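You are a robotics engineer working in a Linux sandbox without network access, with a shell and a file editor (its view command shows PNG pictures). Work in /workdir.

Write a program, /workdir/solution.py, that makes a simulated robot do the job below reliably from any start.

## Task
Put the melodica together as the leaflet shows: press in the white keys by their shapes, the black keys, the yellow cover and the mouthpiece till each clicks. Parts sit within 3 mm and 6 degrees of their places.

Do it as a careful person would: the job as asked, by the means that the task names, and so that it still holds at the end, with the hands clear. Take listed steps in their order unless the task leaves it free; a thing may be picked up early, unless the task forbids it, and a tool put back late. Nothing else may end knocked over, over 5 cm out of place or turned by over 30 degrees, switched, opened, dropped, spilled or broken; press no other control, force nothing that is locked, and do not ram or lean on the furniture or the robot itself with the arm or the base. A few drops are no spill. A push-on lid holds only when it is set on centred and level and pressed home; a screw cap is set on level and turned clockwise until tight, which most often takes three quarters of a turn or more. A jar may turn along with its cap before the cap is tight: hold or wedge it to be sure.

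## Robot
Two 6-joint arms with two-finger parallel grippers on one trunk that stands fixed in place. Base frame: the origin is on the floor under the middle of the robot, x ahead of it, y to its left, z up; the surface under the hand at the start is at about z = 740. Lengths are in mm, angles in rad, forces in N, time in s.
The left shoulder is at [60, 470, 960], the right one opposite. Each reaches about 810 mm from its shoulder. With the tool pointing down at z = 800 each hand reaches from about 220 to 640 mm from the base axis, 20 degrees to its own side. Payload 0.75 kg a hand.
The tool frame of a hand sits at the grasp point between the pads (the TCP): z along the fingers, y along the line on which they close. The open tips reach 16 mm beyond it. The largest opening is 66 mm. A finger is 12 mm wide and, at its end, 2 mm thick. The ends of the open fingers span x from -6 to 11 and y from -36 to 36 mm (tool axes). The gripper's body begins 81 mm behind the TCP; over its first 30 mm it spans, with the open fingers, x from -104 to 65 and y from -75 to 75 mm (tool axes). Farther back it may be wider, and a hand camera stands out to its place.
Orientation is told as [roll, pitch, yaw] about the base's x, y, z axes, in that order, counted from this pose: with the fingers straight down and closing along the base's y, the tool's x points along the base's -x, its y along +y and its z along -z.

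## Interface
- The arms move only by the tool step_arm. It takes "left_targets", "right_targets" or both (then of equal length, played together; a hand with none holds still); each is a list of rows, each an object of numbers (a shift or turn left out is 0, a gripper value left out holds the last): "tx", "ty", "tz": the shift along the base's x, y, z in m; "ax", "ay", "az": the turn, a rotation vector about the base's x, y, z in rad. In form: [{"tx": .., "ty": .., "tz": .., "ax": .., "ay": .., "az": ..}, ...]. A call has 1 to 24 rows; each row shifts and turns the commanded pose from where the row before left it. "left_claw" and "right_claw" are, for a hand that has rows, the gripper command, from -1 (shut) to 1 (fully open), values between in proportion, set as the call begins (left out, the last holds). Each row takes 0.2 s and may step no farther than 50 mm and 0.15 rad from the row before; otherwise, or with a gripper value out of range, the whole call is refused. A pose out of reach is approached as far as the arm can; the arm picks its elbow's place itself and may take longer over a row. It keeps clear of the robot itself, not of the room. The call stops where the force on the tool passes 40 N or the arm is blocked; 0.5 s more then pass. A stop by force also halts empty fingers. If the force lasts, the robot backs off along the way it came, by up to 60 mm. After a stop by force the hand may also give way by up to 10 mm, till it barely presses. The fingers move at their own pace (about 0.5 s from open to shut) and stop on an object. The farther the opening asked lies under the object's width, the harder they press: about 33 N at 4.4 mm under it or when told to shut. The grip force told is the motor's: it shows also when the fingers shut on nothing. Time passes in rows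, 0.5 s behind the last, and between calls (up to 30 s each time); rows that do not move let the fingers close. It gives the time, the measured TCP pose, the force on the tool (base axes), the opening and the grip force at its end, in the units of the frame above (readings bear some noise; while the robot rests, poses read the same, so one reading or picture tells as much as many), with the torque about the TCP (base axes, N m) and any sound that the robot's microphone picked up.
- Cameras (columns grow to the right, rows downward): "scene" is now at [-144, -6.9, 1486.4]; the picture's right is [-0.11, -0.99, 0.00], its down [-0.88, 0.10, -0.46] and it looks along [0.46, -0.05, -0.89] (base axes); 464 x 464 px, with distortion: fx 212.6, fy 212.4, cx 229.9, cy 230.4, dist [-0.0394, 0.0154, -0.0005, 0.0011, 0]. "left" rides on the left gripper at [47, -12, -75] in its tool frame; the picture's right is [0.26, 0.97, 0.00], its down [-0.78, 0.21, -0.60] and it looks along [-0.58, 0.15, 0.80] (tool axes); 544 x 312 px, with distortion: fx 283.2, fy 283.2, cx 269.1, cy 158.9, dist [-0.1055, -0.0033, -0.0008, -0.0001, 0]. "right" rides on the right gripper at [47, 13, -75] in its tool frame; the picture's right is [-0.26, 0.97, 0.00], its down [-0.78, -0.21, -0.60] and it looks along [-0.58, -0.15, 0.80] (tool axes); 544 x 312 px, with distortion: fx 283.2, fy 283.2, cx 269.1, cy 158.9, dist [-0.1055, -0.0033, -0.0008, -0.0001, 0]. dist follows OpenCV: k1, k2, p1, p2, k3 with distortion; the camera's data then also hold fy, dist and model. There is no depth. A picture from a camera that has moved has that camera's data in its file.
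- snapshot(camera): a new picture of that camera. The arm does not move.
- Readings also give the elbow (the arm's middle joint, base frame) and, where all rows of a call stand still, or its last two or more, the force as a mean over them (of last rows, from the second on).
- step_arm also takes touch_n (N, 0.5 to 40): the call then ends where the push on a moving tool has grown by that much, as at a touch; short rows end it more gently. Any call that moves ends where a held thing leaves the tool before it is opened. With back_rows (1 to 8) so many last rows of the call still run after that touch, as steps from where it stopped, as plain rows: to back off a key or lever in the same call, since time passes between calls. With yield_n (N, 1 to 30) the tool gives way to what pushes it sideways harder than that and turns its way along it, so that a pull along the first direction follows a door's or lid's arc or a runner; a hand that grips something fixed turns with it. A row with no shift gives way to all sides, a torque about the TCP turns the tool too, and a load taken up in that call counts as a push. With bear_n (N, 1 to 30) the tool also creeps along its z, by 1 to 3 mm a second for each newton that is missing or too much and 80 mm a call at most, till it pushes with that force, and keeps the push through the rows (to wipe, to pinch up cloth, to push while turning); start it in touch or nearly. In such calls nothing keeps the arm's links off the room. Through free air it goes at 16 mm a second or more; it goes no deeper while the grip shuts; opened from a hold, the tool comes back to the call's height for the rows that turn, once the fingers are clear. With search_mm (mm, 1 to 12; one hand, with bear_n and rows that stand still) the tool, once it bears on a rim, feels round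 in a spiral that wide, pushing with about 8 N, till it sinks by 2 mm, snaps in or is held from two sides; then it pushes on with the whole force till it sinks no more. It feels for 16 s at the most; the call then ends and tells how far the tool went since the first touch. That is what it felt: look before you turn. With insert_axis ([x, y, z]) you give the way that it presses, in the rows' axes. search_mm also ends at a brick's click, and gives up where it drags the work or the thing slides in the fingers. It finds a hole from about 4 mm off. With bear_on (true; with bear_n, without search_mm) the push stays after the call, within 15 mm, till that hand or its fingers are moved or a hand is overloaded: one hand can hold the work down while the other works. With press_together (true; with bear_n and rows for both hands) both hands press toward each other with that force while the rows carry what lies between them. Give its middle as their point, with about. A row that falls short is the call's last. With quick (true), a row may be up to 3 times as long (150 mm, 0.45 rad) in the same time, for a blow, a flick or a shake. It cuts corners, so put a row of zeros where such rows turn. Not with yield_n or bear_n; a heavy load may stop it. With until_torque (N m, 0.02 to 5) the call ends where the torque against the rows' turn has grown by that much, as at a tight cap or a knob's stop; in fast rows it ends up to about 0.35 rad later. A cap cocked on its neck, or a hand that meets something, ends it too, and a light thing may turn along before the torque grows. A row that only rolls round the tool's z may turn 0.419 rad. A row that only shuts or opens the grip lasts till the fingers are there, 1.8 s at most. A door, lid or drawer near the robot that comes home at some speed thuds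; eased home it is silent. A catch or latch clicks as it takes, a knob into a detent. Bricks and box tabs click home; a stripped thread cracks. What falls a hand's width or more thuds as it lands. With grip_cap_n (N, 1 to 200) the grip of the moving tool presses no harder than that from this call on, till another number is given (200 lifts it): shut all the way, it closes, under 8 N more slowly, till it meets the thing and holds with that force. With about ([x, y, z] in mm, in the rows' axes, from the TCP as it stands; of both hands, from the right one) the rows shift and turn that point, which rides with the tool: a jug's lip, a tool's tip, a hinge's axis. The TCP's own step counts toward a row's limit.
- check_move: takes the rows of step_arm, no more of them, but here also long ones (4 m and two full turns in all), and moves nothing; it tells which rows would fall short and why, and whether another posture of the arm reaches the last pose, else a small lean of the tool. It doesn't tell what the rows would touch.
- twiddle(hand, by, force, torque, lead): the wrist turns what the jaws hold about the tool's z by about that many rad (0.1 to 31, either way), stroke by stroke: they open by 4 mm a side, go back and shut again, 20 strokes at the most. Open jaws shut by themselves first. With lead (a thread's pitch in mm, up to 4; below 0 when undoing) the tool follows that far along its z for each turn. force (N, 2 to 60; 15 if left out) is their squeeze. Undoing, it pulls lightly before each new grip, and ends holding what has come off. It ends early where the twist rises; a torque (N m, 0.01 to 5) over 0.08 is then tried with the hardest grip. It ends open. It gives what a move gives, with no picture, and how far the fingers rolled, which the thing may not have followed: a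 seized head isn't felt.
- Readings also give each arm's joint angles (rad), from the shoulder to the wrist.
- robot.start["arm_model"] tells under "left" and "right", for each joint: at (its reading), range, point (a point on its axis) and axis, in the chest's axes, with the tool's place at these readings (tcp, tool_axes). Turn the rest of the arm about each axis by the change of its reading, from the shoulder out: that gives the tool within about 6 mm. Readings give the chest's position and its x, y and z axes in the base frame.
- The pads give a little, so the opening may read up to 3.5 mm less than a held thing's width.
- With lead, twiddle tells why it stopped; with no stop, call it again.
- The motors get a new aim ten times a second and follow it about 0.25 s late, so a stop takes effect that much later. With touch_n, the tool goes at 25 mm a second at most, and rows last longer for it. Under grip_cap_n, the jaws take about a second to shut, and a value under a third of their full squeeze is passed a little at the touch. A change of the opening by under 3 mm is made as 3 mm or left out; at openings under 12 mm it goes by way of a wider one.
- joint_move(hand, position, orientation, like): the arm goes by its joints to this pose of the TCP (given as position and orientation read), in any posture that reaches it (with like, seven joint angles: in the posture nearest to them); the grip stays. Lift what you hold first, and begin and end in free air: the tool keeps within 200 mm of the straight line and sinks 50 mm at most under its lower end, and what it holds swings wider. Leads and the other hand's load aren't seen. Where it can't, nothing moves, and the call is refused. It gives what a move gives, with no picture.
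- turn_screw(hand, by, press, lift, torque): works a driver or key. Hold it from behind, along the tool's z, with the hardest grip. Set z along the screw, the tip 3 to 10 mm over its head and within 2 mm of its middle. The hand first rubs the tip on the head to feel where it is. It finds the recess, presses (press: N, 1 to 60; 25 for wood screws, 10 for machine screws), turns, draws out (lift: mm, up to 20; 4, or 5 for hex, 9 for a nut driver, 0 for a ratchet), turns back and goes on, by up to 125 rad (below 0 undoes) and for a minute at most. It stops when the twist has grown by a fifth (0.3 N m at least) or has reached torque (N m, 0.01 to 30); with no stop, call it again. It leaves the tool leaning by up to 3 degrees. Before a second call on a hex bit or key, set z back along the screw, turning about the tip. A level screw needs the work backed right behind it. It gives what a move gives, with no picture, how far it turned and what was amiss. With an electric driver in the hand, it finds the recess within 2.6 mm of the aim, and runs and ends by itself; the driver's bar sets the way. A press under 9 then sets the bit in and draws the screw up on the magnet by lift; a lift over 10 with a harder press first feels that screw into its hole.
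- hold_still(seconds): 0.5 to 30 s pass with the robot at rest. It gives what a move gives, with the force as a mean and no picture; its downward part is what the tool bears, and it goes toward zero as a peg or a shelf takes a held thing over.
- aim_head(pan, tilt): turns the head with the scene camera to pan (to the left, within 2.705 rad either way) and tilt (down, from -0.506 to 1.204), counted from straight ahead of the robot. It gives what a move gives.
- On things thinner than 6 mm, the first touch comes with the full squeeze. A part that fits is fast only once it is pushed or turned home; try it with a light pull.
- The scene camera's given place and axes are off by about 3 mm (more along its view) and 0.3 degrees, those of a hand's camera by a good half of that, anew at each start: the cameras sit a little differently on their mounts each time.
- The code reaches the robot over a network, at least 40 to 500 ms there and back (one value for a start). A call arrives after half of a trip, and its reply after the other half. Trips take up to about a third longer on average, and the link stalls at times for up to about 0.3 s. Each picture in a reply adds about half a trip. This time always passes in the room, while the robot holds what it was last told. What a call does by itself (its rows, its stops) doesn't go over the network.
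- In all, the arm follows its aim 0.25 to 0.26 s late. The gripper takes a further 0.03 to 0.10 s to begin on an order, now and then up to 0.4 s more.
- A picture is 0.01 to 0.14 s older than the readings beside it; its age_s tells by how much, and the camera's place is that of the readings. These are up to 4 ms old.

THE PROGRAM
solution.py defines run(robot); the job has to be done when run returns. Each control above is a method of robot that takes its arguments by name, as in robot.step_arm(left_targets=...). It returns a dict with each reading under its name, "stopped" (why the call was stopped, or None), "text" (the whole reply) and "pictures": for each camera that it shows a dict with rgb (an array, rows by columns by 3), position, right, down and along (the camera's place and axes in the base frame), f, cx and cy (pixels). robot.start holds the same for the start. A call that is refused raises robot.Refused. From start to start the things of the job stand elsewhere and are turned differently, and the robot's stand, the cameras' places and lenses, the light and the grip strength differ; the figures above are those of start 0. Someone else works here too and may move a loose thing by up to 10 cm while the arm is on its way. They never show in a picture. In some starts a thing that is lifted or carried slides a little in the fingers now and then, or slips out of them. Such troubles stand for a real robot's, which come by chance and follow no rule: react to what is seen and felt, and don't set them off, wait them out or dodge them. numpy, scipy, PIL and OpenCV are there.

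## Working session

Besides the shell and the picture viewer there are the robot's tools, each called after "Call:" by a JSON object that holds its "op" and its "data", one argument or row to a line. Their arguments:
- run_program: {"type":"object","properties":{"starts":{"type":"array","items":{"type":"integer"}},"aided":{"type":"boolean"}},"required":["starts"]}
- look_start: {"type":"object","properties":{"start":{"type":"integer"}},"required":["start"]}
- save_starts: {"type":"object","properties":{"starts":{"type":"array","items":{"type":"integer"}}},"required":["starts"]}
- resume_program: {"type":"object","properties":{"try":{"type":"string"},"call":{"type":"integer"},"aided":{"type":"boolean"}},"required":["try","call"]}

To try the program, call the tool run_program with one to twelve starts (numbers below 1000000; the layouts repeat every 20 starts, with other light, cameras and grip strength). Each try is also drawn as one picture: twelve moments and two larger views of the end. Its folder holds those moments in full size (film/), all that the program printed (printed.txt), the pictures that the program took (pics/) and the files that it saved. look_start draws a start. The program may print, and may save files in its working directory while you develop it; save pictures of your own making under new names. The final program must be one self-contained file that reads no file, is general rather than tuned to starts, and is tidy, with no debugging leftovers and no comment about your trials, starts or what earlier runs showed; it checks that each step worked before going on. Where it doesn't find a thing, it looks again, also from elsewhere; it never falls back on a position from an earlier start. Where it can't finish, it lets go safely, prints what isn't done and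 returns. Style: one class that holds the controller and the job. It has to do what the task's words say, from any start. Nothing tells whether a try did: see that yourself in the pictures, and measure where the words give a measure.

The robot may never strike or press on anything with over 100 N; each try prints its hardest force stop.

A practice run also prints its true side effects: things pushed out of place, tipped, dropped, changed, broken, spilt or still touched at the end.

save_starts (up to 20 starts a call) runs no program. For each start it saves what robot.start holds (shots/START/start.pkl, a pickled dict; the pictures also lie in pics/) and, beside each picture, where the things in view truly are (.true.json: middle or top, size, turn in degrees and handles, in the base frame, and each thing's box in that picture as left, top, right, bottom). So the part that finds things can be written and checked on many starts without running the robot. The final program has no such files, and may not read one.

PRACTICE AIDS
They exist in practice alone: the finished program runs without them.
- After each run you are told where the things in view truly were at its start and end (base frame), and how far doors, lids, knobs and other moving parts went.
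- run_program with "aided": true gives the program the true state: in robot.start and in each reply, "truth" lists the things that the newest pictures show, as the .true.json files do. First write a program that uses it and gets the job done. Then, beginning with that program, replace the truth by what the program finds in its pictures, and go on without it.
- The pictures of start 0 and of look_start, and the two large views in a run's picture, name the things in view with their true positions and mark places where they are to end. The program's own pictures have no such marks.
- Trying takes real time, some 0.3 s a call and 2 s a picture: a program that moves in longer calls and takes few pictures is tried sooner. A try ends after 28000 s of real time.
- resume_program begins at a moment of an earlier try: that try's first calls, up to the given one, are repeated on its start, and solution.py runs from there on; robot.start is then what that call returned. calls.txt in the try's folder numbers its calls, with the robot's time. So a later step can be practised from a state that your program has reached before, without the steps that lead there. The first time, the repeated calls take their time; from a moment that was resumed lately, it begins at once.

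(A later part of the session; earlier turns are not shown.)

View /workdir/v/a.png

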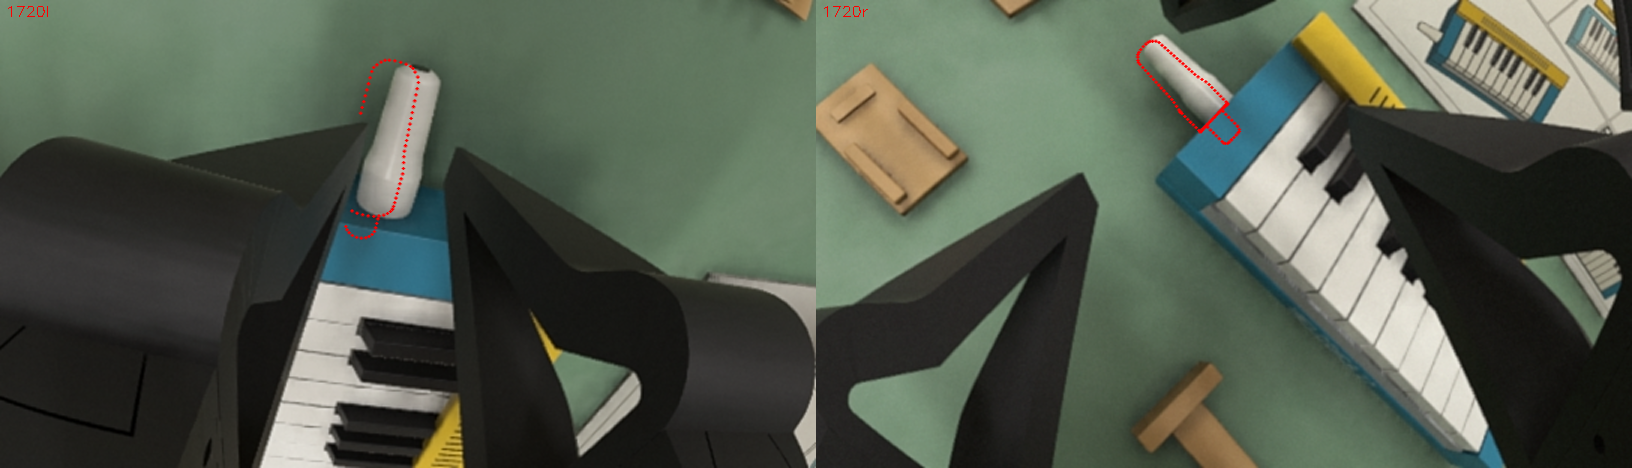

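```bash
cd /workdir && wc -l src/* && cat build.py && cat ed.py && cat full.py && cat drop.py
```

```text
   326 src/p1_geometry.py
   173 src/p2_models.py
   316 src/p3_vision.py
   260 src/p4_finding.py
   120 src/p4g_grasps.py
   488 src/p5_controller.py
   125 src/p6_survey.py
   130 src/p7_planning.py
   189 src/p8_handling.py
   354 src/p9_fitting.py
  2481 total
import glob,re,sys,ast
s=''.join(open(f).read() for f in sorted(glob.glob('/workdir/src/p*.py')))
L=[l for l in s.split('\n') if not re.match(r'\s*(if \w+: )?self\.note\(',l)]
s='\n'.join(L)
assert 'note(' not in s and not re.search(r'\bU\b',s)
ast.parse(s)
open(sys.argv[1] if len(sys.argv)>1 else '/workdir/solution.py','w').write(s)
print(len(L),'lines; longest',max(map(len,L)))
import glob
def sub(p,*pairs):
    p=glob.glob('/workdir/src/'+p+'_*.py')[0]; s=open(p).read()
    for a,b in zip(pairs[::2],pairs[1::2]):
        assert s.count(a)==1,(p,a,s.count(a)); s=s.replace(a,b)
    open(p,'w').write(s)
def redef(p,name,text):
    """replace the def of that name (method or function) by text"""
    import re
    p=glob.glob('/workdir/src/'+p+'_*.py')[0]; L=open(p).read().split('\n')
    i=[k for k,l in enumerate(L) if re.match(r' {0,4}def %s\('%name,l)]; assert len(i)==1,(name,i); i=i[0]; ind=len(L[i])-len(L[i].lstrip()); j=i+1
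    while j<len(L) and (not L[j].strip() or len(L[j])-len(L[j].lstrip())>ind): j+=1
    while not L[j-1].strip(): j-=1
    open(p,'w').write('\n'.join(L[:i]+text.strip('\n').split('\n')+L[j:]))
import sys; sys.path.insert(0,'/workdir')
from exp4 import *
def run(robot):
    s=X(Spy(robot)); t=s.persist(4,s.calibrate) or s.persist(3,s.take_stock)
    if t: print(t); return
    s.go_on(tries=7)
import sys; sys.path.insert(0,'/workdir')
from exp4 import *
class D(X):
    def insert(s,hand,seat):
        k=len(s.seated)
        if k in s.drops:
            s.drops.remove(k); held=s.arms[hand].held; kind=held.kind
            seat=seat@SYMMETRY[kind][s.setting_costs(hand,kind,seat,s.hold_of(hand)).argmin()]
            t=s.above(hand,s.body@seat@inverse(held.pose)); r=s.dice
            t=pose(t[:3,3]+np.r_[r.uniform(-25,25,2),10]+s.body[:3,0]*(90 if kind=='mouthpiece' else 0),rotations(2,r.uniform(-.4,.4))@t[:3,:3])
            s.travel(hand,t); s.note('DROP'); s.arms[hand].held=None; s.grip(hand,50,3); s.arms[hand].held=held; s.grip(hand,0,5)
        X.insert(s,hand,seat)
def run(robot):
    s=D(Spy(robot)); k=int(os.getcwd().split('start')[1]); s.drops=list(range(k%3,19,3))
    t=s.persist(4,s.calibrate) or s.persist(3,s.take_stock)
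    if t: print(t); return
    s.go_on(tries=7)
```

```bash
cd /workdir && cat src/p9_fitting.py
```

```text
    # ------------------------------------------------------------ watching the body

    def work(self):
        """The body with the parts that are in it, as one shape."""
        return assembled(len(self.seated))

    def body_prior(self, shift, turn):
        return dict(prior=stiffness((shift, shift, 0.2), (0.06, 0.06, turn)),
                    mean=flat_pose(*self.body[:2, 3], self.table, yaw_of(self.body)))

    def lookalikes(self):
        """The solids against which the next part does not show: the black keys that are in, if it is one."""
        return [placed(SHAPES["black"].solids[1], self.body @ part.pose) for part in self.seated
                if part.kind == "black" and len(self.seated) < len(KEY_SEATS)]

    def watch(self, hands):
        """Pictures from the hands. The first that shows the body tells where it is; the others are set right by it."""
        views, holder = [self.look(hand) for hand in hands], self.holder()
        screens = self.load_solids(holder, self.tool(holder)) if holder else []
        fit = max((fit_edges(views, self.work(), self.body, reaches=reaches, screens=screens, **self.body_prior(4, 2))
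                   for reaches in ((14, 9, 5, 3), (4, 3))), key=lambda fit: fit.share)
        self.note("body", fit.share, twist(inverse(self.body) @ fit.pose) * U)
        self.body = fit.pose
        fits = [(view, fit_edges([view], self.work(), self.body, reaches=(4, 3, 2), screens=screens,
                                 **self.body_prior(0.4, 0.1))) for view in views]
        self.note("bodies", [(f.share, f.count) for _, f in fits], twist(inverse(fits[0][1].pose) @ fits[-1][1].pose) * U)
        fits = [(view, fit) for view, fit in fits if fit.share > 0.4 and fit.count > 30]
        if not fits:
            self.body_astray = True
            raise Setback("the body is not where it was")
        self.body = fits[0][1].pose
        for view, fit in fits:
            view.pose = self.body @ inverse(fit.pose) @ view.pose
        return [without(view, self.lookalikes()) for view in views]

    def post_watch(self, hand, kind, p, postures, elsewhere=False):
        """Take a hand to where its camera adds most to the other's view of a part, and is out of its way."""
        other, arm, probe = OTHER[hand], self.arms[hand], self.blank_view(hand)
        if self.opening(hand) < 50:
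            self.grip(hand, FULL_OPENING, 1)
        solids = sum((self.arm_obstacles(other, q) for q in postures), [])
        centre = carry(p, CENTRES[kind])
        for count, farthest in ((300, 240), (1500, 340)):
            tools = self.viewpoints(hand, ring(centre, 2, 25), (120, farthest), 1.15, count, solids)[:100]
            if elsewhere:
                tools = tools[norm(((tools - self.tool(hand)) @ arm.mount)[:, :3, 3], axis=1) > 60]
            if len(tools) > 25:
                break
        if not len(tools):
            raise Setback("the %s camera cannot get at the seat" % hand)
        first = true_tool(other, self.arms[other].errors, postures[-1])
        screens = [placed(one, first) for one in hand_solids(other, 14)] + self.ground()[1:5]
        ray = unit((inverse(p) @ first @ self.arms[other].mount)[:3, 3] - CENTRES[kind])
        merits = []
        for tool in tools:
            probe.pose = tool @ arm.mount
            slope = visible_edges(without(probe, self.lookalikes()), shaded(kind), p, screens).slope
            ends, depth = np.minimum(np.abs([slope[:, LENGTHWISE[kind]], slope @ ray]), 2).sum(1) + 1e-3
            merits.append(1 / (1 / ends + 2 / depth) / (3000 + effort_between(self.joints_for(hand, tool), arm.q)))
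        self.travel(hand, tools[np.argmax(merits)])

    def find_body_again(self):
        """Look for a body that has been moved, first from above and then from near by."""
        for hand in HANDS:
            self.park(hand)
        rough = find_body(self.overview(), self.mat)
        rough = rough @ flat_pose(0, 0, self.table - rough[2, 3], np.pi * (rough[:2, 0] @ self.body[:2, 0] < 0))
        views = self.views_round(OTHER[self.holder() or "left"], carry(rough, BODY_Z * UP), 3)
        fit = max((fit_edges(views, self.work(), start, stiffness((10, 10, 0.2), (0.06, 0.06, 4)), (12, 8, 5, 3, 2))
                   for start in [self.body, *rough @ flat_poses((-10, 0, 10), (-12, 0, 12, 24), 0, [0])]),
                  key=lambda fit: fit.share)
        self.note("again", fit.share, twist(inverse(self.body) @ fit.pose) * U, twist(inverse(rough) @ fit.pose) * U)
        if fit.share < 0.35:
            raise Setback("the body was not made out")
        if apart(fit.pose, self.body)[0] > 25:
            self.home = fit.pose @ inverse(self.body) @ self.home
        self.body, self.body_astray = fit.pose, False

    def best_place(self, kind):
        """Where the body should stand for the next part: near its own place, and with room for the mouthpiece."""
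        steps = np.arange(-30, 31, 6)
        places = np.concatenate([[self.body], self.home @ flat_poses(steps, steps, 0, [0])])
        off = norm(places[:, :2, 3] - self.home[:2, 3], axis=1)
        solids = self.obstacles()[1 + len(self.work_solids()):]
        cost = (off / 12) ** 2 + 20 * (off > 33) - room(places, BODY.points, solids, 14) / 3
        cost[0] += (apart(self.body, self.home)[1] / (6 * DEG)) ** 2 - 6
        if kind == "mouthpiece":
            way = np.vstack([ring(carry(SOCKET, (-out, 0, 0)), 0, 10) for out in range(0, 73, 4)])
            cost += np.minimum(barrier(room(places, way, solids, 15) - 1.5, 5), 8) * 3
        return places[cost.argmin()]

    def slide_body(self, place):
        """Slide the body to a place by a part that is in it near its middle, if one can be held."""
        options = []
        for seated, hand in itertools.product(self.seated[::-1], HANDS):
            if abs(seated.pose[0, 3]) < 35:
                holds = self.picks(hand, Record(kind=seated.kind, pose=self.body @ seated.pose))
                holds.pose = seated.pose @ holds.pose
                holds = charged(holds, strain(self.joints_for(hand, place @ holds.pose))
                                + norm(spread_out(holds.pose, [TIP])[:, 0, :2], axis=1) / 30 - holds.width / 10)
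                options += [(hand, hold) for hold in each(varied(holds, 1))]
        if options:
            hand, hold = min(options, key=lambda option: option[1].cost)
            self.grip(hand, hold.opening, 1)
            self.travel(hand, self.above(hand, self.body @ hold.pose @ pose(-25 * UP)))
            self.settle(hand, self.body @ hold.pose @ pose(-15 * UP))
            self.settle(hand, self.body @ hold.pose, 2)
            self.grip(hand, 0, 4)
            grasp = inverse(self.body) @ self.tool(hand)
            for _ in range(2):
                self.straight(hand, place @ grasp, 4, free=False)
            self.note("slide", hand, twist(inverse(self.body) @ place) * U, twist(inverse(self.body) @ self.tool(hand) @ inverse(grasp)) * U, self.opening(hand), hold.width)
            self.body, self.body_astray = place, True
            self.let_go(hand, hold.opening)
            self.find_body_again()

    # ------------------------------------------------------------ setting parts in

    def push(self, ways, forces, far=20.0):
        """Push with each hand its way, harder each time, till a click is heard or a hand has gone so far."""
        starts, clicks = {hand: self.tool(hand) for hand in ways}, self.clicks
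        for force in forces:
            commands = {}
            for hand, way in ways.items():
                gone = (self.tool(hand) - starts[hand])[:3, 3] @ way
                q, ahead = (self.joints_for(hand, shifted(starts[hand], (gone + more) * way)) for more in (0, 2))
                lead = force * way @ jacobian(hand, q)[:3] / JOINT_STIFFNESS
                sliding = np.clip((ahead - q) / 0.001, -1, 1)
                commands[hand] = [self.command_for(hand, q + share * (lead + ahead - q), min(3 * share, 1) * sliding)
                                  for share in PULSE]
            self.send(self.within_row_limits(commands, 1))
            self.note("push", force, self.clicks - clicks, *[(self.tool(h) - starts[h])[:3, 3] @ self.body[:3, :3] for h in ways], self.reading["stopped"])
            if self.clicks > clicks or max(apart(self.tool(hand), starts[hand])[0] for hand in ways) > far:
                break

    def brace(self, hand):
        """Set a hand's open fingers against the body's far end, in line with the socket."""
        tools = []
        for tilt, turn, height in itertools.product(np.arange(-10, 41, 10) * DEG, (0, np.pi), (22, 27)):
            tool = pose((0, SOCKET[1, 3], height), rotations(1, tilt) @ FINGERS_DOWN @ rotations(2, turn)) @ pose(-TIP)
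            tips = carry(tool, hand_points(hand, 40, True)[0])
            tools.append(shifted(tool, (BODY.corners[:, 0].max() - tips[tips[:, 2] < BODY_Z, 0].min(), 0, 0)))
        clear = self.body @ shifted(np.array(tools), (7, 0, 0))
        cost = (self.stance_costs(hand, clear, 40, self.obstacles()) + clear[:, 2, 3] / 5 + 8 * clear[:, 2, 2]
                - 2 * clear[:, :3, 0] @ self.body[:3, 0])
        if np.isinf(cost.min()):
            raise Setback("the body's far end is out of reach")
        self.grip(hand, 40, 1)
        self.travel(hand, self.above(hand, clear[cost.argmin()]))
        self.settle(hand, clear[cost.argmin()], 2)
        self.straight(hand, self.body @ shifted(tools[cost.argmin()], (0.5, 0, 0)), 3, free=False)

    def ways_in(self, hand, kind):
        """Which way a hand pushes a part home, and the other hand the body if it would slide."""
        way = self.body[:3, :3] @ INWARD[kind]
        return {hand: way, OTHER[hand]: -way} if kind == "mouthpiece" else {hand: way}

    def insert(self, hand, seat):
        """Line the held part up with its seat, start it there and let go."""
        held, other = self.arms[hand].held, OTHER[hand]
        kind, mouth = held.kind, MOUTH[held.kind]
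        seat = seat @ SYMMETRY[kind][self.setting_costs(hand, kind, seat, self.hold_of(hand)).argmin()]

        def goal(out):
            return self.body @ shifted(seat, -out * INWARD[kind]) @ inverse(held.pose)

        def offsets():
            return misfit(kind, inverse(self.body @ seat) @ self.tool(hand) @ held.pose)

        def post(elsewhere):
            self.post_watch(other, kind, goal(mouth + 5) @ held.pose,
                            self.joints_for(hand, np.array([hover, goal(0)])), elsewhere)

        def measure(moves):
            views = self.watch((hand, other))
            while not self.track_held(hand, views, self.ground()[1:]) and moves:
                if len(views) > 1 + moves:
                    raise Setback("the part was not made out in the fingers")
                post(True)
                views = [view for view in views if view.hand == other] + self.watch((hand, other))
            self.note("  off", offsets().outs, offsets().beside, twist(inverse(self.body @ seat) @ self.tool(hand) @ held.pose) * U)
            return offsets()

        def at_mouth(off):
            return off.out < mouth + 1.7 and off.beside < 1.3 or off.out < mouth - 0.2 and off.beside < 2.5

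        def started(off):
            landed = room(self.tool(hand), hand_points(hand, round(held.width), True)[0], self.work_solids(), 2)[0] < 1
            return (self.clicks > clicks or off.out < STARTED + 0.3 and off.beside < 2
                    or landed and off.out < mouth + 0.2 and off.beside < 1
                    or off.outs.min() < STARTED - 2 and off.out < mouth + 1.3 and off.beside < 1.4)

        hover, clicks = self.above(hand, goal(mouth + 8)), self.clicks
        self.travel(hand, hover)
        post(False)
        measure(2)
        if np.isinf(self.setting_costs(hand, kind, seat, self.hold_of(hand), STARTED + 1.2).min()):
            raise Setback("the part has shifted in the fingers")
        self.settle(hand, goal(mouth + 8), 3)
        measure(2)
        if kind == "mouthpiece":
            self.brace(other)
        before, aim, pushes = np.inf, np.inf, 0
        for _ in range(24):
            off = measure(0) if aim < mouth + 2 else offsets()
            if at_mouth(off) and not started(off):
                pushes += 1
                self.push(self.ways_in(hand, kind), FORCES[:min(1 + pushes, 3)], max(off.out - 5, 0))
                off = measure(0)
            if started(off) or pushes == 4:
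                break
            onward = off.beside < 1.1 and off.out < before - 1.5
            aim, before = (max(off.out - 5.5, mouth - 1.5), off.out) if onward else (mouth + 5.5, np.inf)
            self.note("  line", off.out, off.beside, aim)
            self.straight(hand, goal(aim), 6, free=aim > mouth + 3.5)
        if not started(off):
            self.straight(hand, goal(mouth + 8), 6, free=False)
            raise Setback("the part did not find its seat")
        self.standing = clicks
        if self.clicks == clicks and np.ptp(off.outs) < 3:
            free = np.isfinite(crowding(hand, goal(0)[None], held.width, self.obstacles(), np.zeros(1))[0])
            if free or off.out > STARTED - 1:
                self.push(self.ways_in(hand, kind), FORCES if free and kind == "mouthpiece" else FORCES[1:2 + free])
        self.let_go(hand, held.width + 6)

    def inspect(self, hand, kind, seat):
        """How far out of its seat a part stands; None if it is not in it. After a click it is most likely home."""
        views, loose = self.watch((hand, OTHER[hand])), np.abs(INWARD[kind]) > 0
        prior = stiffness(np.where(loose, 4, 0.3), np.where(np.arange(3) == LENGTHWISE[kind], 0.3, 1))
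        fits = [fit_edges(views, shaded(kind), self.body @ shifted(seat, -out * INWARD[kind]), prior, reaches, self.ground()[1:])
                for out in (0, 3, 6, 9) for reaches in ((5, 3, 2), (2, 2))]
        for fit in fits:
            vars(fit).update(vars(misfit(kind, inverse(self.body @ seat) @ fit.pose)))
        fit = max(fits, key=lambda fit: fit.share + 0.12 * (abs(fit.out) < 1.8 and self.clicks > self.standing))
        self.note("inspect", fit.share, fit.count, fit.out, fit.beside, twist(inverse(self.body @ seat) @ fit.pose) * U, pic=(views, [(SHAPES[kind], fit.pose)]))
        return fit if fit.share > 0.45 and fit.beside < 2.5 else None

    def press(self, kind, seat, outs):
        """Press a standing part home with closed fingertips, a slanting cover at its high end; tells which hand did it."""
        spot = PRESS_SPOTS[kind] + outs.max() * UP
        if kind == "cover" and np.ptp(outs) > 2:
            spot[0] = 0.7 * PEGS[kind][outs.argmax()][0]
        spot = carry(self.body @ seat, spot)
        turns = corners_of(np.arange(8) * np.pi / 4, (0, 0.2, 0.4), np.arange(12) * np.pi / 6)
        tools = shifted(leaning(*turns.T), spot + 6 * UP) @ pose(-TIP)
        costs = {hand: self.stance_costs(hand, tools, 0, self.obstacles()) + 30 * tools[:, 2, 2]
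                 + effort_between(self.joints_for(hand, tools), self.arms[hand].q) / 300 for hand in HANDS}
        hand = min(HANDS, key=lambda hand: costs[hand].min())
        if np.isinf(costs[hand].min()):
            raise Setback("the seat is out of reach")
        tool = tools[costs[hand].argmin()]
        self.grip(hand, 0, 1)
        self.travel(hand, self.above(hand, shifted(tool, 12 * UP)))
        self.settle(hand, tool, 1.5)
        self.straight(hand, shifted(tool, -8 * UP), 4, free=False)
        self.push({hand: -UP}, FORCES[1:])
        self.straight(hand, shifted(tool, 30 * UP), free=False)
        self.grip(hand, 40)
        return hand

    def press_mouthpiece(self, seat, out):
        """Take the started mouthpiece by its outer end and push it home against the other hand."""
        part = Record(kind="mouthpiece", pose=self.body @ shifted(seat, -out * INWARD["mouthpiece"]))
        hand = "left" if self.body[1, 0] < 0 else "right"
        holds = self.picks(hand, Record(kind=part.kind, pose=self.body @ shifted(seat, 2 * INWARD[part.kind])))
        if not len(holds.cost):
            raise Setback("the mouthpiece is out of reach")
        self.brace(OTHER[hand])
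        self.take(hand, part, some(holds, holds.cost.argmin()), self.ground()[1:])
        self.push(self.ways_in(hand, part.kind), FORCES)
        self.let_go(hand, self.arms[hand].held.width + 8)
        return hand

    def mount(self, kind, seat):
        """Put one part in, or go on with it, till it is heard and seen to be home."""
        self.attempts[len(self.seated)] += 1
        if self.holder() and self.attempts[len(self.seated)] % 2:
            self.put_down(self.holder())
        if self.body_astray:
            self.find_body_again()
        if self.standing is None:
            place = self.best_place(kind)
            if apart(place, self.body)[0] > 0.1 and not (self.holder() or self.doubts):
                self.slide_body(place)
            hand = self.fetch(kind, seat)
            self.insert(hand, seat)
        else:
            hand = self.face(kind, seat)
        for presses in range(3):
            if kind == "mouthpiece" or presses:
                self.rise(OTHER[hand])
                self.post_watch(OTHER[hand], kind, self.body @ seat, [self.arms[hand].q])
            off = self.inspect(hand, kind, seat)
            if not off or presses == 2 and off.out > MOUTH[kind] - 1:
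                self.standing = None
                self.doubts.append((self.body @ seat)[:3, 3])
                raise Setback("the part did not stay in its seat")
            if off.out < 2.5 and self.clicks > self.standing or off.out < 1.5 and presses == 2:
                self.standing = None
                self.seated.append(Record(kind=kind, pose=seat))
                return
            if presses < 2:
                hand = self.press_mouthpiece(seat, off.out) if kind == "mouthpiece" else self.press(kind, seat, off.outs)
        raise Setback("the part did not go home")

    def face(self, kind, seat):
        """Point both cameras at a seat; tells the nearer hand."""
        centre = carry(self.body @ seat, CENTRES[kind])
        hand = "left" if centre[1] > 0 else "right"
        tools = self.viewpoints(hand, centre, (140, 220), 0.6, 40, [])
        if not len(tools):
            raise Setback("the %s camera cannot get at the seat" % hand)
        self.travel(hand, tools[0])
        self.post_watch(OTHER[hand], kind, self.body @ seat, [self.arms[hand].q])
        return hand

    # ------------------------------------------------------------ the job

    def persist(self, tries, step, *arguments):
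        """Do a step, starting anew after each setback; tells the last setback if it never worked."""
        for _ in range(tries):
            try:
                for hand in HANDS:
                    self.rise(hand)
                step(*arguments)
                return None
            except (Setback, self.robot.Refused) as setback:
                trouble = str(setback)
                self.note("SETBACK", trouble)
        return trouble

    def assemble(self):
        """The whole job, in the leaflet's order."""
        trouble = self.persist(4, self.calibrate) or self.persist(3, self.take_stock)
        for kind, seat in JOB:
            trouble = trouble or self.persist(10, self.mount, kind, seat)
        self.finish(trouble)

    def finish(self, trouble):
        """Free the hands, take them clear and tell what is not done."""
        if self.holder():
            self.persist(3, self.put_down, self.holder())
        for hand in HANDS:
            self.persist(3, self.park, hand)
        if trouble:
            left = collections.Counter(NAMES[kind] for kind, _ in JOB[len(self.seated):])
            print("Stopped: %s. Not in place: %s." % (trouble, ", ".join("%d x %s" % (n, name) for name, n in left.items())))
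        else:
            print("All parts are in place.")


def run(robot):
    Assembler(robot).assemble()
```

```bash
cd /workdir && cat src/p8_handling.py src/p7_planning.py src/p6_survey.py
```

```text
    # ------------------------------------------------------------ handling parts

    def above(self, hand, tool):
        """The tool pose, raised till the hand and its load are over all the low things."""
        gap = self.arm_room(hand, self.joints_for(hand, tool), self.clutter(), 10)[0]
        return shifted(tool, (10 - gap) * UP)

    def rise(self, hand):
        goal = self.above(hand, self.tool(hand))
        if apart(goal, self.tool(hand))[0] > 3:
            self.straight(hand, goal, free=False)

    def settle(self, hand, goal, within=1.2):
        """Go straight to a pose, and again while the readings put the tool beside it."""
        for _ in range(4):
            if not self.straight(hand, goal):
                raise Setback("the %s hand was stopped" % hand)
            if apart(self.tool(hand), goal)[0] < within:
                break

    def let_go(self, hand, opening):
        """Open the fingers and draw them back."""
        self.arms[hand].held = None
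        self.grip(hand, opening, 3)
        self.straight(hand, self.tool(hand) @ pose(-45 * UP), 9, free=False)
        self.rise(hand)

    def take(self, hand, part, hold, solids, prior=None, slack=3.5):
        """Close a hand on a part, steering by its own camera. Without a prior, the part is known to lie still."""
        views, expected = [], part.pose
        if prior is None:
            prior = seen_from(stiffness((2, 2, 0.3), (1, 1, 4)), inverse(expected) @ pose(centre_of(part)))
        screens = [one for one in solids if outside(one, carry(expected, SHAPES[part.kind].corners)).min() < 25]
        self.grip(hand, hold.opening + 14, 1)
        self.travel(hand, self.above(hand, expected @ hold.pose @ STAND_OFF))
        try:
            for back, within in ((24, 3), (0, 1.2)):
                views.append(self.look(hand))
                fit = fit_part(views, part.kind, part.pose, prior, screens,
                               [shifted(expected, shift) for shift in ring((0, 0, 0), 2, 5, 6)])
                self.note("take", hand, fit.share, fit.count, fit.lead, twist(inverse(expected @ hold.pose) @ fit.pose @ hold.pose) * U, pic=(views[-1:], [(SHAPES[part.kind], fit.pose)]))
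                if fit.count > 15 and fit.share < 0.48:
                    raise Setback("the part is not where it was")
                if fit.count > 15:
                    part.pose = fit.pose
                self.grip(hand, hold.opening, 1)
                self.settle(hand, part.pose @ hold.pose @ pose(-back * UP), within)
            slip = twist(inverse(part.pose @ hold.pose @ pose(TIP)) @ self.tool(hand) @ pose(TIP))
            self.grip(hand, 0, 4)
            width = self.opening(hand) + PAD_GIVE
            self.note("grip", slip * U, width, hold.width)
            if abs(width - hold.width) > slack or width < 6:
                raise Setback("the fingers missed the part")
        except Setback:
            self.let_go(hand, hold.opening)
            raise
        self.arms[hand].held = Record(kind=part.kind, width=width, pose=inverse(
            hold.pose @ pose(TIP) @ untwist(slip * [1, 0, 1, 0, 1, 0]) @ pose(-TIP)))

    def pick_up(self, hand, part, hold, slack=3.5):
        """Take a part from where it lies and lift it clear."""
        try:
            self.take(hand, part, hold, self.obstacles(part)[1:], slack=slack)
        except Setback:
            part.failures += 1
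            self.doubts.append(centre_of(part))
            raise
        self.forget([part])
        self.rise(hand)

    def forget(self, parts):
        self.parts = [part for part in self.parts if all(part is not other for other in parts)]

    def bring_out(self, kind):
        """Lay a part that cannot be held properly where it lies, or else its neighbour, on a free spot."""
        wanted, options = self.wanted(kind), []
        for part, hand in itertools.product(self.parts, HANDS):
            gap = min((norm(centre_of(part) - centre_of(other)) for other in wanted), default=np.inf)
            if gap < 70:
                holds = self.awkward_picks(hand, part)
                holds.cost += 25 * (gap > 0) + self.doubt_costs(part, holds)
                options += [(part, hand, hold) for hold in each(varied(holds, 1))]
        if not options:
            self.forget(wanted)
            raise Setback("no %s is within reach" % NAMES[kind])
        part, hand, hold = min(options, key=lambda option: option[2].cost)
        self.note("nudge", part.kind, hand, centre_of(part), hold.cost, carry(hold.pose, TIP), hold.pose[:3, 1], hold.pose[:3, 2], hold.width)
        self.pick_up(hand, part, hold, np.inf)
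        self.put_down(hand)

    def hold_of(self, hand):
        """The hold that a hand has, as a record of one."""
        held = self.arms[hand].held
        return Record(pose=inverse(held.pose)[None], width=np.array([held.width]), cost=np.zeros(1))

    def track_held(self, hand, views, screens=()):
        """Measure anew how a part sits between a hand's fingers; tells whether that was plain to see."""
        held, tip = self.arms[hand].held, self.tool(hand) @ pose(TIP)
        prior = seen_from(stiffness((2, 0.15, 1), (0.4, 3, 0.4)), inverse(held.pose) @ pose(TIP))
        slid = [tip @ pose((x, 0, z), (0, turn, 0)) @ pose(-TIP) @ held.pose for turn, (x, z)
                in itertools.product((0, 0.15, -0.15, 0.3, -0.3, 0.5, -0.5), ((0, 0), (0, 4), (4, 2), (-4, 2)))]
        fit = fit_part(views, held.kind, slid[0], prior, screens, slid[1:])
        self.note("held", hand, fit.share, fit.count, fit.lead, twist(inverse(tip) @ fit.pose @ inverse(held.pose) @ pose(TIP)) * U, pic=(views, [(SHAPES[held.kind], fit.pose), (self.work(), self.body)]))
        if fit.share > 0.45:
            held.pose = inverse(self.tool(hand)) @ fit.pose
        return fit.share > 0.45 and fit.lead > 3

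    def hand_over(self, giver, hold):
        """Pass the part to the other hand, which takes it by this hold."""
        taker, held, offers = OTHER[giver], self.arms[giver].held, self.offers(giver)
        relative = held.pose @ hold.pose
        cost = self.meeting_costs(giver, offers, relative) + 0.1 * (
            self.meeting_costs(giver, offers, relative @ STAND_OFF) + strain(self.joints_for(giver, offers.pose @ STAND_OFF)))
        for tool in offers.pose[np.argsort(cost)[:np.isfinite(cost).sum()]]:
            q = self.joints_for(taker, tool @ relative @ [np.eye(4), STAND_OFF])
            forearm = self.arm_obstacles(giver, self.joints_for(giver, tool))[:1]
            if (self.arm_room(taker, q, self.fixtures + forearm).min() > 15
                    and self.arm_room(giver, self.joints_for(giver, tool), self.fixtures + self.clutter())[0] > 12):
                break
        else:
            raise Setback("the hands cannot meet")
        self.travel(giver, tool)
        self.track_held(giver, [self.look(giver)])
        if np.isinf(self.passing_costs(giver, some(self.hold_of(giver), 0), some(hold, None), np.inf)[0]):
            raise Setback("the part has shifted in the fingers")
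        hold.opening = hold.width + 12
        self.take(taker, Record(kind=held.kind, pose=self.tool(giver) @ held.pose), hold, [],
                  seen_from(stiffness((2, 1, 1.5), (0.7, 3, 0.7)), inverse(held.pose) @ pose(TIP)))
        self.let_go(giver, held.width + 10)
        self.track_held(taker, [self.look(taker)])

    def put_down(self, hand):
        """Lay what a hand holds on a free spot of the table."""
        held, count = self.arms[hand].held, 6000
        tools = self.downward(count, 1.1)
        points = carry(held.pose, SHAPES[held.kind].points[::4])
        tools[:, :2, 3] = self.dice.uniform((280, 0), (480, 520), (count, 2)) * [1, SIDE[hand]]
        tools[:, 2, 3] = self.table + 1.5 - spread_out(tools, points)[..., 2].min(1)
        solids = self.obstacles()
        cost = (self.stance_costs(hand, tools, held.width + 12, solids) + np.ptp(spread_out(tools, points)[..., 2], axis=1) / 5
                + barrier(room(tools, points, solids[1:], 50) - 3, 15))
        if np.isinf(cost.min()):
            raise Setback("there is no room to put the part down")
        goal = tools[cost.argmin()]
        self.travel(hand, self.above(hand, goal))
        self.straight(hand, goal, 8, free=False)
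        self.doubts.append(goal[:3, 3])
        self.let_go(hand, held.width + 12)

    def holder(self):
        return next((hand for hand in HANDS if self.arms[hand].held), None)

    def next_pick(self, kind, seat):
        """Clear up all doubts about where the parts lie, and choose one; None if none can be taken as it lies."""
        if self.doubts or not self.wanted(kind):
            self.forget([part for part in self.parts if self.on_body(part)])
            while self.doubts:
                self.look_about(self.doubts.pop())
            if max(map(self.missing, SHAPES)) > 0:
                self.search_body()
            if not self.wanted(kind):
                self.take_stock()
        return self.choose_pick(kind, seat)

    def fetch(self, kind, seat):
        """Get a part into a hand that can set it into the seat."""
        if not self.holder():
            choice = self.next_pick(kind, seat)
            if not choice:
                self.bring_out(kind)
                choice = self.next_pick(kind, seat)
            if not choice:
                raise Setback("no %s can be held properly" % NAMES[kind])
            part, hand, chain = choice
            self.note("PICK", kind, hand, centre_of(part), part.pose[2, :3], chain.cost, *[(carry(h.pose, TIP), h.pose[:3, 2]) for h in chain.holds])
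            self.pick_up(hand, part, chain.holds[0])
            self.track_held(hand, [self.look(hand)])
        for _ in range(4):
            hand = self.holder()
            chain = self.best_chain(hand, kind, seat, self.hold_of(hand), self.endings(kind, seat))
            self.note("CHAIN", hand, chain.cost, *[(carry(h.pose, TIP), h.pose[:3, 2]) for h in chain.holds])
            if len(chain.holds) == 1:
                return hand
            if not chain.holds:
                break
            self.hand_over(hand, chain.holds[1])
        self.put_down(self.holder())
        raise Setback("the part could not be set from that hold")

    # ------------------------------------------------------------ planning

    def obstacles(self, but=None):
        """All that is on and round the table, as solids; what lies loose on the body is always taken off first."""
        return (self.ground() + self.fixtures + sum(self.stands.values(), [])
                + [one for part in self.parts if part is not but and not self.on_body(part) for one in solids_of(part)])

    def stance_costs(self, hand, tools, openings, solids):
        """What it costs a hand to work at each of the tool poses; infinite where it cannot."""
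        cost = np.full(len(tools), np.inf)
        index = np.flatnonzero(tools[:, 2, 2] < -0.2)
        cost[index] = strain(self.joints_for(hand, tools[index])) + 0.1 * sum(
            strain(self.joints_for(hand, away)) for away in (tools[index] @ STAND_OFF, shifted(tools[index], 55 * UP)))
        cost = crowding(hand, tools, openings, solids, cost)
        index = np.flatnonzero(np.isfinite(cost))
        cost[index] += barrier(self.arm_room(hand, self.joints_for(hand, tools[index]), self.fixtures, 20, 20) - 4, 3)
        return cost

    def picks(self, hand, part):
        """The holds by which a hand can take a part where it lies."""
        holds, solids = grasps_of(part.kind), self.obstacles(part)
        wide, narrow = (self.stance_costs(hand, part.pose @ holds.pose, holds.width + more, solids) for more in (12, 6))
        return charged(holds, np.minimum(wide, narrow + 2), opening=holds.width + np.where(wide < narrow + 2, 12, 6))

    def awkward_picks(self, hand, part):
        """Skewed holds by which a hand can at least lift a part where it lies."""
        tips = self.downward(40000, 1.3)
        tips[:, :3, 3] = carry(part.pose, self.dice.choice(skin(SHAPES[part.kind].solids, 1.7), len(tips)))
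        tips = tips[strain(self.joints_for(hand, tips @ pose(-TIP))) < 7][:8000]
        holds = together([pinches(part.kind, inverse(part.pose) @ chunk) for chunk in np.array_split(tips, 30)])
        return charged(holds, self.stance_costs(hand, part.pose @ holds.pose, holds.opening, self.obstacles(part)))

    def setting_costs(self, hand, kind, seat, holds, out=STARTED):
        """For each way round and each hold, what it costs a hand to bring a part into its seat with that in view."""
        tools = (SYMMETRY[kind][:, None] @ holds.pose).reshape(-1, 4, 4)
        widths, solids = np.tile(holds.width, len(SYMMETRY[kind])), self.obstacles()
        cost = self.stance_costs(hand, self.body @ shifted(seat, -out * INWARD[kind]) @ tools, widths + 5, solids)
        cost += 10 * (tools[:, :3, 0] @ INWARD[kind] > 0) * (kind == "mouthpiece")
        home = crowding(hand, self.body @ seat @ tools, widths + 2, solids, cost)
        return np.minimum(home, cost + 2).reshape(len(SYMMETRY[kind]), -1)

    def offers(self, hand):
        """Easy tool poses, with their costs, at which a hand can hold a part out to the other one."""
        arm = self.arms[hand]
        if arm.offers is None:
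            tools = np.tile(np.eye(4), (20000, 1, 1))
            tools[:, :3, :3] = Rotation.random(len(tools), self.dice).as_matrix()
            tools[:, :3, 3] = self.dice.uniform((270, -40, self.table + 75), (380, 40, self.table + 170), (len(tools), 3))
            tools = tools[(tools[:, 2, 2] < 0.1) & (tools[:, 1, 2] * SIDE[hand] < 0.3)]
            cost = strain(self.joints_for(hand, tools)) + (tools[:, 2, 3] - self.table - 75) / 60 + (tools[:, 0, 3] - 270) / 150
            tools, cost = tools[cost < 4], cost[cost < 4]
            free = self.arm_room(hand, self.joints_for(hand, tools), self.fixtures + self.clutter()) > 22
            arm.offers = Record(pose=tools[free], cost=cost[free])
        return arm.offers

    def meeting_costs(self, giver, offers, relative):
        """For each offer, the cost of both hands' postures when the taker's tool is so placed to the giver's."""
        tools = offers.pose @ relative
        low = spread_out(tools, OUTLINE)[..., 2].min(1) - self.table
        return offers.cost + strain(self.joints_for(OTHER[giver], tools)) + barrier(low - 60, 5)

    def passing_costs(self, giver, hold, others, limit):
        """The costs of the other holds, with that of passing a part on to them from this hold added."""
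        relatives = inverse(hold.pose) @ others.pose
        solids = hand_solids(giver, round(hold.width + 10)) + finger_blades(round(hold.width))
        cost = others.cost + hold.cost + HANDOVER_COST
        cost[(cost > limit) | (norm(spread_out(relatives, [-95 * UP])[:, 0] + 95 * UP, axis=1) < 90)] = np.inf
        cost = crowding(OTHER[giver], relatives, others.width + 12, solids, cost, 3)
        for back, more in ((0, 0), (25, 12)):
            cost[np.isinf(crowding(OTHER[giver], relatives @ pose(-back * UP), others.width + more, solids, cost, 2))] = np.inf
        for i in np.flatnonzero(np.isfinite(cost)):
            cost[i] += self.meeting_costs(giver, some(self.offers(giver), np.s_[:500]), relatives[i]).min()
        return cost

    def best_chain(self, hand, kind, seat, holds, endings, limit=np.inf):
        """The cheapest row of holds, hand after hand, from one of these to one that sets the part in."""
        best = Record(cost=limit, holds=[])
        if not len(holds.cost):
            return best
        direct = holds.cost + self.setting_costs(hand, kind, seat, holds).min(0)
        if direct.min() < best.cost:
            best = Record(cost=direct.min(), holds=[some(holds, direct.argmin())])
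        chains = [[hold] for hold in each(varied(holds, 24))]
        for giver in (hand, OTHER[hand]):
            for chain in chains:
                cost = self.passing_costs(giver, chain[-1], endings[OTHER[giver]], best.cost)
                if cost.min(initial=np.inf) < best.cost:
                    best = Record(cost=cost.min(), holds=chain + [some(endings[OTHER[giver]], cost.argmin())])
            if giver == hand:
                spare = best.cost - HANDOVER_COST - endings[hand].cost.min(initial=1e3) - 2
                chains = self.relays(giver, kind, chains[:5], min(spare, 100))
        return best

    def relays(self, giver, kind, chains, limit):
        """The chains, carried on by holds in which the other hand only passes the part back."""
        longer = []
        for chain in chains:
            if chain[-1].cost + HANDOVER_COST < limit:
                holds = varied(grasps_of(kind), 250)
                holds = charged(holds, self.passing_costs(giver, chain[-1], holds, limit) - holds.cost)
                longer += [chain + [hold] for hold in each(varied(holds, 40 // len(chains)))]
        return longer

    def endings(self, kind, seat):
        """For each hand, good holds from which it can set a part into its seat."""
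        holds = grasps_of(kind)
        return {hand: varied(charged(holds, self.setting_costs(hand, kind, seat, holds).min(0)), 30 * len(SYMMETRY[kind][:5]))
                for hand in HANDS}

    def doubt_costs(self, part, holds):
        """A part that was poorly seen, is one too many or has been missed costs more, and is tried in other ways."""
        surplus = sum(other.kind == part.kind and other.merit < part.merit for other in self.parts) < -self.missing(part.kind)
        return (60 * max(0.7 - part.share, 0) + 15 * surplus + 4 * part.failures
                + 3 * min(part.failures, 1) * self.dice.random(len(holds.cost)))

    def wanted(self, kind):
        """The parts of which one is to be taken next."""
        return [part for part in self.parts if self.on_body(part)] or [part for part in self.parts if part.kind == kind]

    def choose_pick(self, kind, seat):
        """The part, hand and hold with which a seat is filled most easily."""
        endings, choice, limit = self.endings(kind, seat), None, 100.0
        options = [(part, hand, self.picks(hand, part)) for part in self.wanted(kind) if part.kind == kind for hand in HANDS]
        for part, hand, holds in sorted(options, key=lambda option: option[2].cost.min(initial=np.inf)):
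            holds.cost += self.doubt_costs(part, holds)
            chain = self.best_chain(hand, kind, seat, holds, endings, limit)
            if chain.holds:
                choice, limit = (part, hand, chain), chain.cost
        return choice

    # ------------------------------------------------------------ the table

    def survey(self):
        """Find the table's edges, the leaflet and the body in the scene camera's pictures."""
        self.leaflet_solids = []
        first = self.overview()
        self.mark_out([first])
        for hand in HANDS:
            self.park(hand)
        view = self.overview()
        self.mark_out([first, view])
        self.leaflet_solids = [placed(LEAFLET, find_leaflet(view, self.mat))]
        self.fixtures += self.leaflet_solids
        view.clear[silhouette(view, self.leaflet_solids) > 0] = 0
        self.body = find_body(view, self.mat)

    def mark_out(self, views):
        """Find the table, and keep the arms off the walls beyond its far and right edges."""
        self.mat = find_mat(views, self.table)
        if not self.mat:
            raise Setback("the table was not found")
        far, side = self.mat.half + 5
        self.fixtures = TRUNK + [placed(box(xs, ys, (0, 1200)), self.mat.pose) for xs, ys in (
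            ((far, far + 500), (-1500, 1500)), ((-1500, far + 500), (-side - 500, -side)))]

    def sweep(self, hand):
        """Pictures that show each place on a hand's side of the table about three times."""
        far, side = self.mat.half
        cells = carry(self.mat.pose, corners_of(np.arange(far - 20, -far, -30), np.arange(15 - side, side, 30), [10]))
        cells = cells[(cells[:, 0] > 180) & (cells[:, 1] * SIDE[hand] > -30)
                      & (norm(cells[:, :2] - SHOULDER[hand][:2], axis=1) < 760)]
        cells = cells[outside(*self.leaflet_solids, cells) > 0]
        self.park(OTHER[hand])
        self.grip(hand, FULL_OPENING, 1)
        tools = self.viewpoints(hand, cells, (200, 290), 0.5, 400)
        probe = self.blank_view(hand)
        seen = []
        for tool in tools:
            probe.pose = tool @ self.arms[hand].mount
            eye = probe.pose[:3, 3]
            seen.append(sample(probe.clear, pixels_of(probe, cells)) * (norm(cells - eye, axis=1) < 370)
                        * ~hidden(cells, eye, TRUNK[:1] + self.leaflet_solids))
        seen, need, chosen = np.array(seen), np.full(len(cells), 3.0), []
        while len(seen) and (seen @ need).max() > 22:
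            chosen.append((seen @ need).argmax())
            need = np.maximum(need - seen[chosen[-1]], 0)
            seen[norm(tools[:, :3, 3] - tools[chosen[-1], :3, 3], axis=1) < 50] = 0
        return self.tour(hand, tools[chosen])

    def work_solids(self):
        return ([placed(one, self.body) for one in BODY.solids]
                + [placed(one, self.body @ part.pose) for part in self.seated for one in SHAPES[part.kind].solids[:2]])

    def ground(self):
        """The table and what stands on it, but for the loose parts."""
        return ([box((0, 1200), (-1000, 1000), (600, self.table - 1))] + self.work_solids()
                + [placed(one, rack.pose) for rack in self.racks for one in rack.shape.solids])

    def take_stock(self):
        """Look over the whole table for the racks and the loose parts."""
        views = [view for hand in HANDS for view in self.sweep(hand)]
        self.note("stock", views=views)
        cells, shares = self.materials_over(views, np.zeros(3), np.inf)
        woods = clumps(cells[(shares["wood"] > 0.5) & (cells[:, 2] < cells[0, 2] + 1)], 10)
        racks = [find_rack(views, wood, self.table) for wood in woods[:2] if len(wood) > 1200]
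        self.racks = [rack for rack in racks if rack.share > 0.3]
        self.parts = find_parts(views, cells, shares, self.ground())
        for part in self.parts[::-1]:
            if part.kind in STANDS and part.pose[2, 3] > self.table + 11:
                self.stands[part.kind] = [placed(one, flat_pose(*part.pose[:3, 3], yaw_of(part.pose))) for one in STANDS[part.kind]]

    def views_round(self, hand, point, count):
        """So many pictures of a point, from different sides."""
        self.grip(hand, FULL_OPENING, 1)
        self.park(OTHER[hand])
        tools = self.viewpoints(hand, point, (200, 270), 0.6)
        return self.tour(hand, tools[far_apart((tools @ self.arms[hand].mount)[:, :3, 3], count)])

    def look_about(self, point):
        """Look anew at the parts that lie round a point."""
        point = np.r_[point[:2], self.table + 15]
        views = self.views_round("left" if point[1] > 0 else "right", point, 5)
        found = find_parts(views, *self.materials_over(views, point, 170), self.ground())
        for part in found:
            part.failures = max([old.failures for old in self.parts if overlap(part, old)], default=0)
        self.note("about", point, *[(p.kind, centre_of(p), p.share) for p in found], pic=(views, [(SHAPES[p.kind], p.pose) for p in found]))
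        found = [part for part in found if norm(centre_of(part) - point) < 140]
        self.parts = found + [old for old in self.parts if norm(centre_of(old) - point) > 100
                              and not any(overlap(part, old) for part in found)]

    def materials_over(self, views, point, radius):
        """Cells over the table round a point, and how far the views agree on each material in them."""
        far, side = self.mat.half - 16
        cells = carry(self.mat.pose, corners_of(np.arange(far, -far, -3), np.arange(-side, side, 3), (4, 10, 16, 22, 28, 34)))
        cells = cells[(cells[:, 0] > 150) & (norm(cells[:, :2] - point[:2], axis=1) < radius)
                      & (outside(*self.leaflet_solids, cells) > 8)].astype(np.float32)
        top = [placed(box((x, x + far), (y, y + side / 2), (-1, 0)), self.mat.pose)
               for x in (-far, 0) for y in side * np.arange(-1, 1, 0.5)]
        screens = TRUNK + self.leaflet_solids + self.work_solids()
        return cells, occupancy(views, cells, lambda view: table_materials(view, top, screens))

    def search_body(self):
        """Look for a missing part that lies on the body or leans on it."""
        views = [view for hand in HANDS for view in self.views_round(hand, carry(self.body, BODY_Z * UP), 4)]
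        self.note("search", views=views)
        self.body = fit_edges(views, self.work(), self.body, reaches=(14, 9, 5, 3, 2), **self.body_prior(4, 2)).pose
        cells = carry(self.body, corners_of(np.arange(-190, 190, 3), np.arange(-120, 120, 3), np.arange(4, 62, 4)))
        cells = cells[np.min([outside(one, cells) for one in self.work_solids() + self.leaflet_solids], 0) > 3]
        shares = occupancy([without(view, TRUNK + self.leaflet_solids) for view in views], cells,
                           lambda view: foreign_materials(view, len(self.seated), self.body), self.ground()[1:5])
        known = self.parts + [Record(kind=part.kind, pose=self.body @ part.pose) for part in self.seated]
        found = find_parts(views, cells, shares, self.ground(), [kind for kind in SHAPES if self.missing(kind) > 0], 0.55)
        self.note("  found", *[(p.kind, carry(inverse(self.body), centre_of(p)), p.share, p.merit) for p in found])
        for part in found:
            if part.merit > 0.18 and self.missing(part.kind) > 0 and not any(overlap(part, other) for other in known):
                self.parts.append(part)

    def missing(self, kind):
        """How many parts of a kind are neither in the body nor known to lie anywhere."""
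        return sum(other == kind for other, _ in JOB) - sum(part.kind == kind for part in self.seated + self.parts)

    def on_body(self, part):
        x, y, z = np.abs(carry(inverse(self.body) @ part.pose, SHAPES[part.kind].points)).T
        return ((x < 133) & (y < 63) & (z > PLATE_Z)).any()
```

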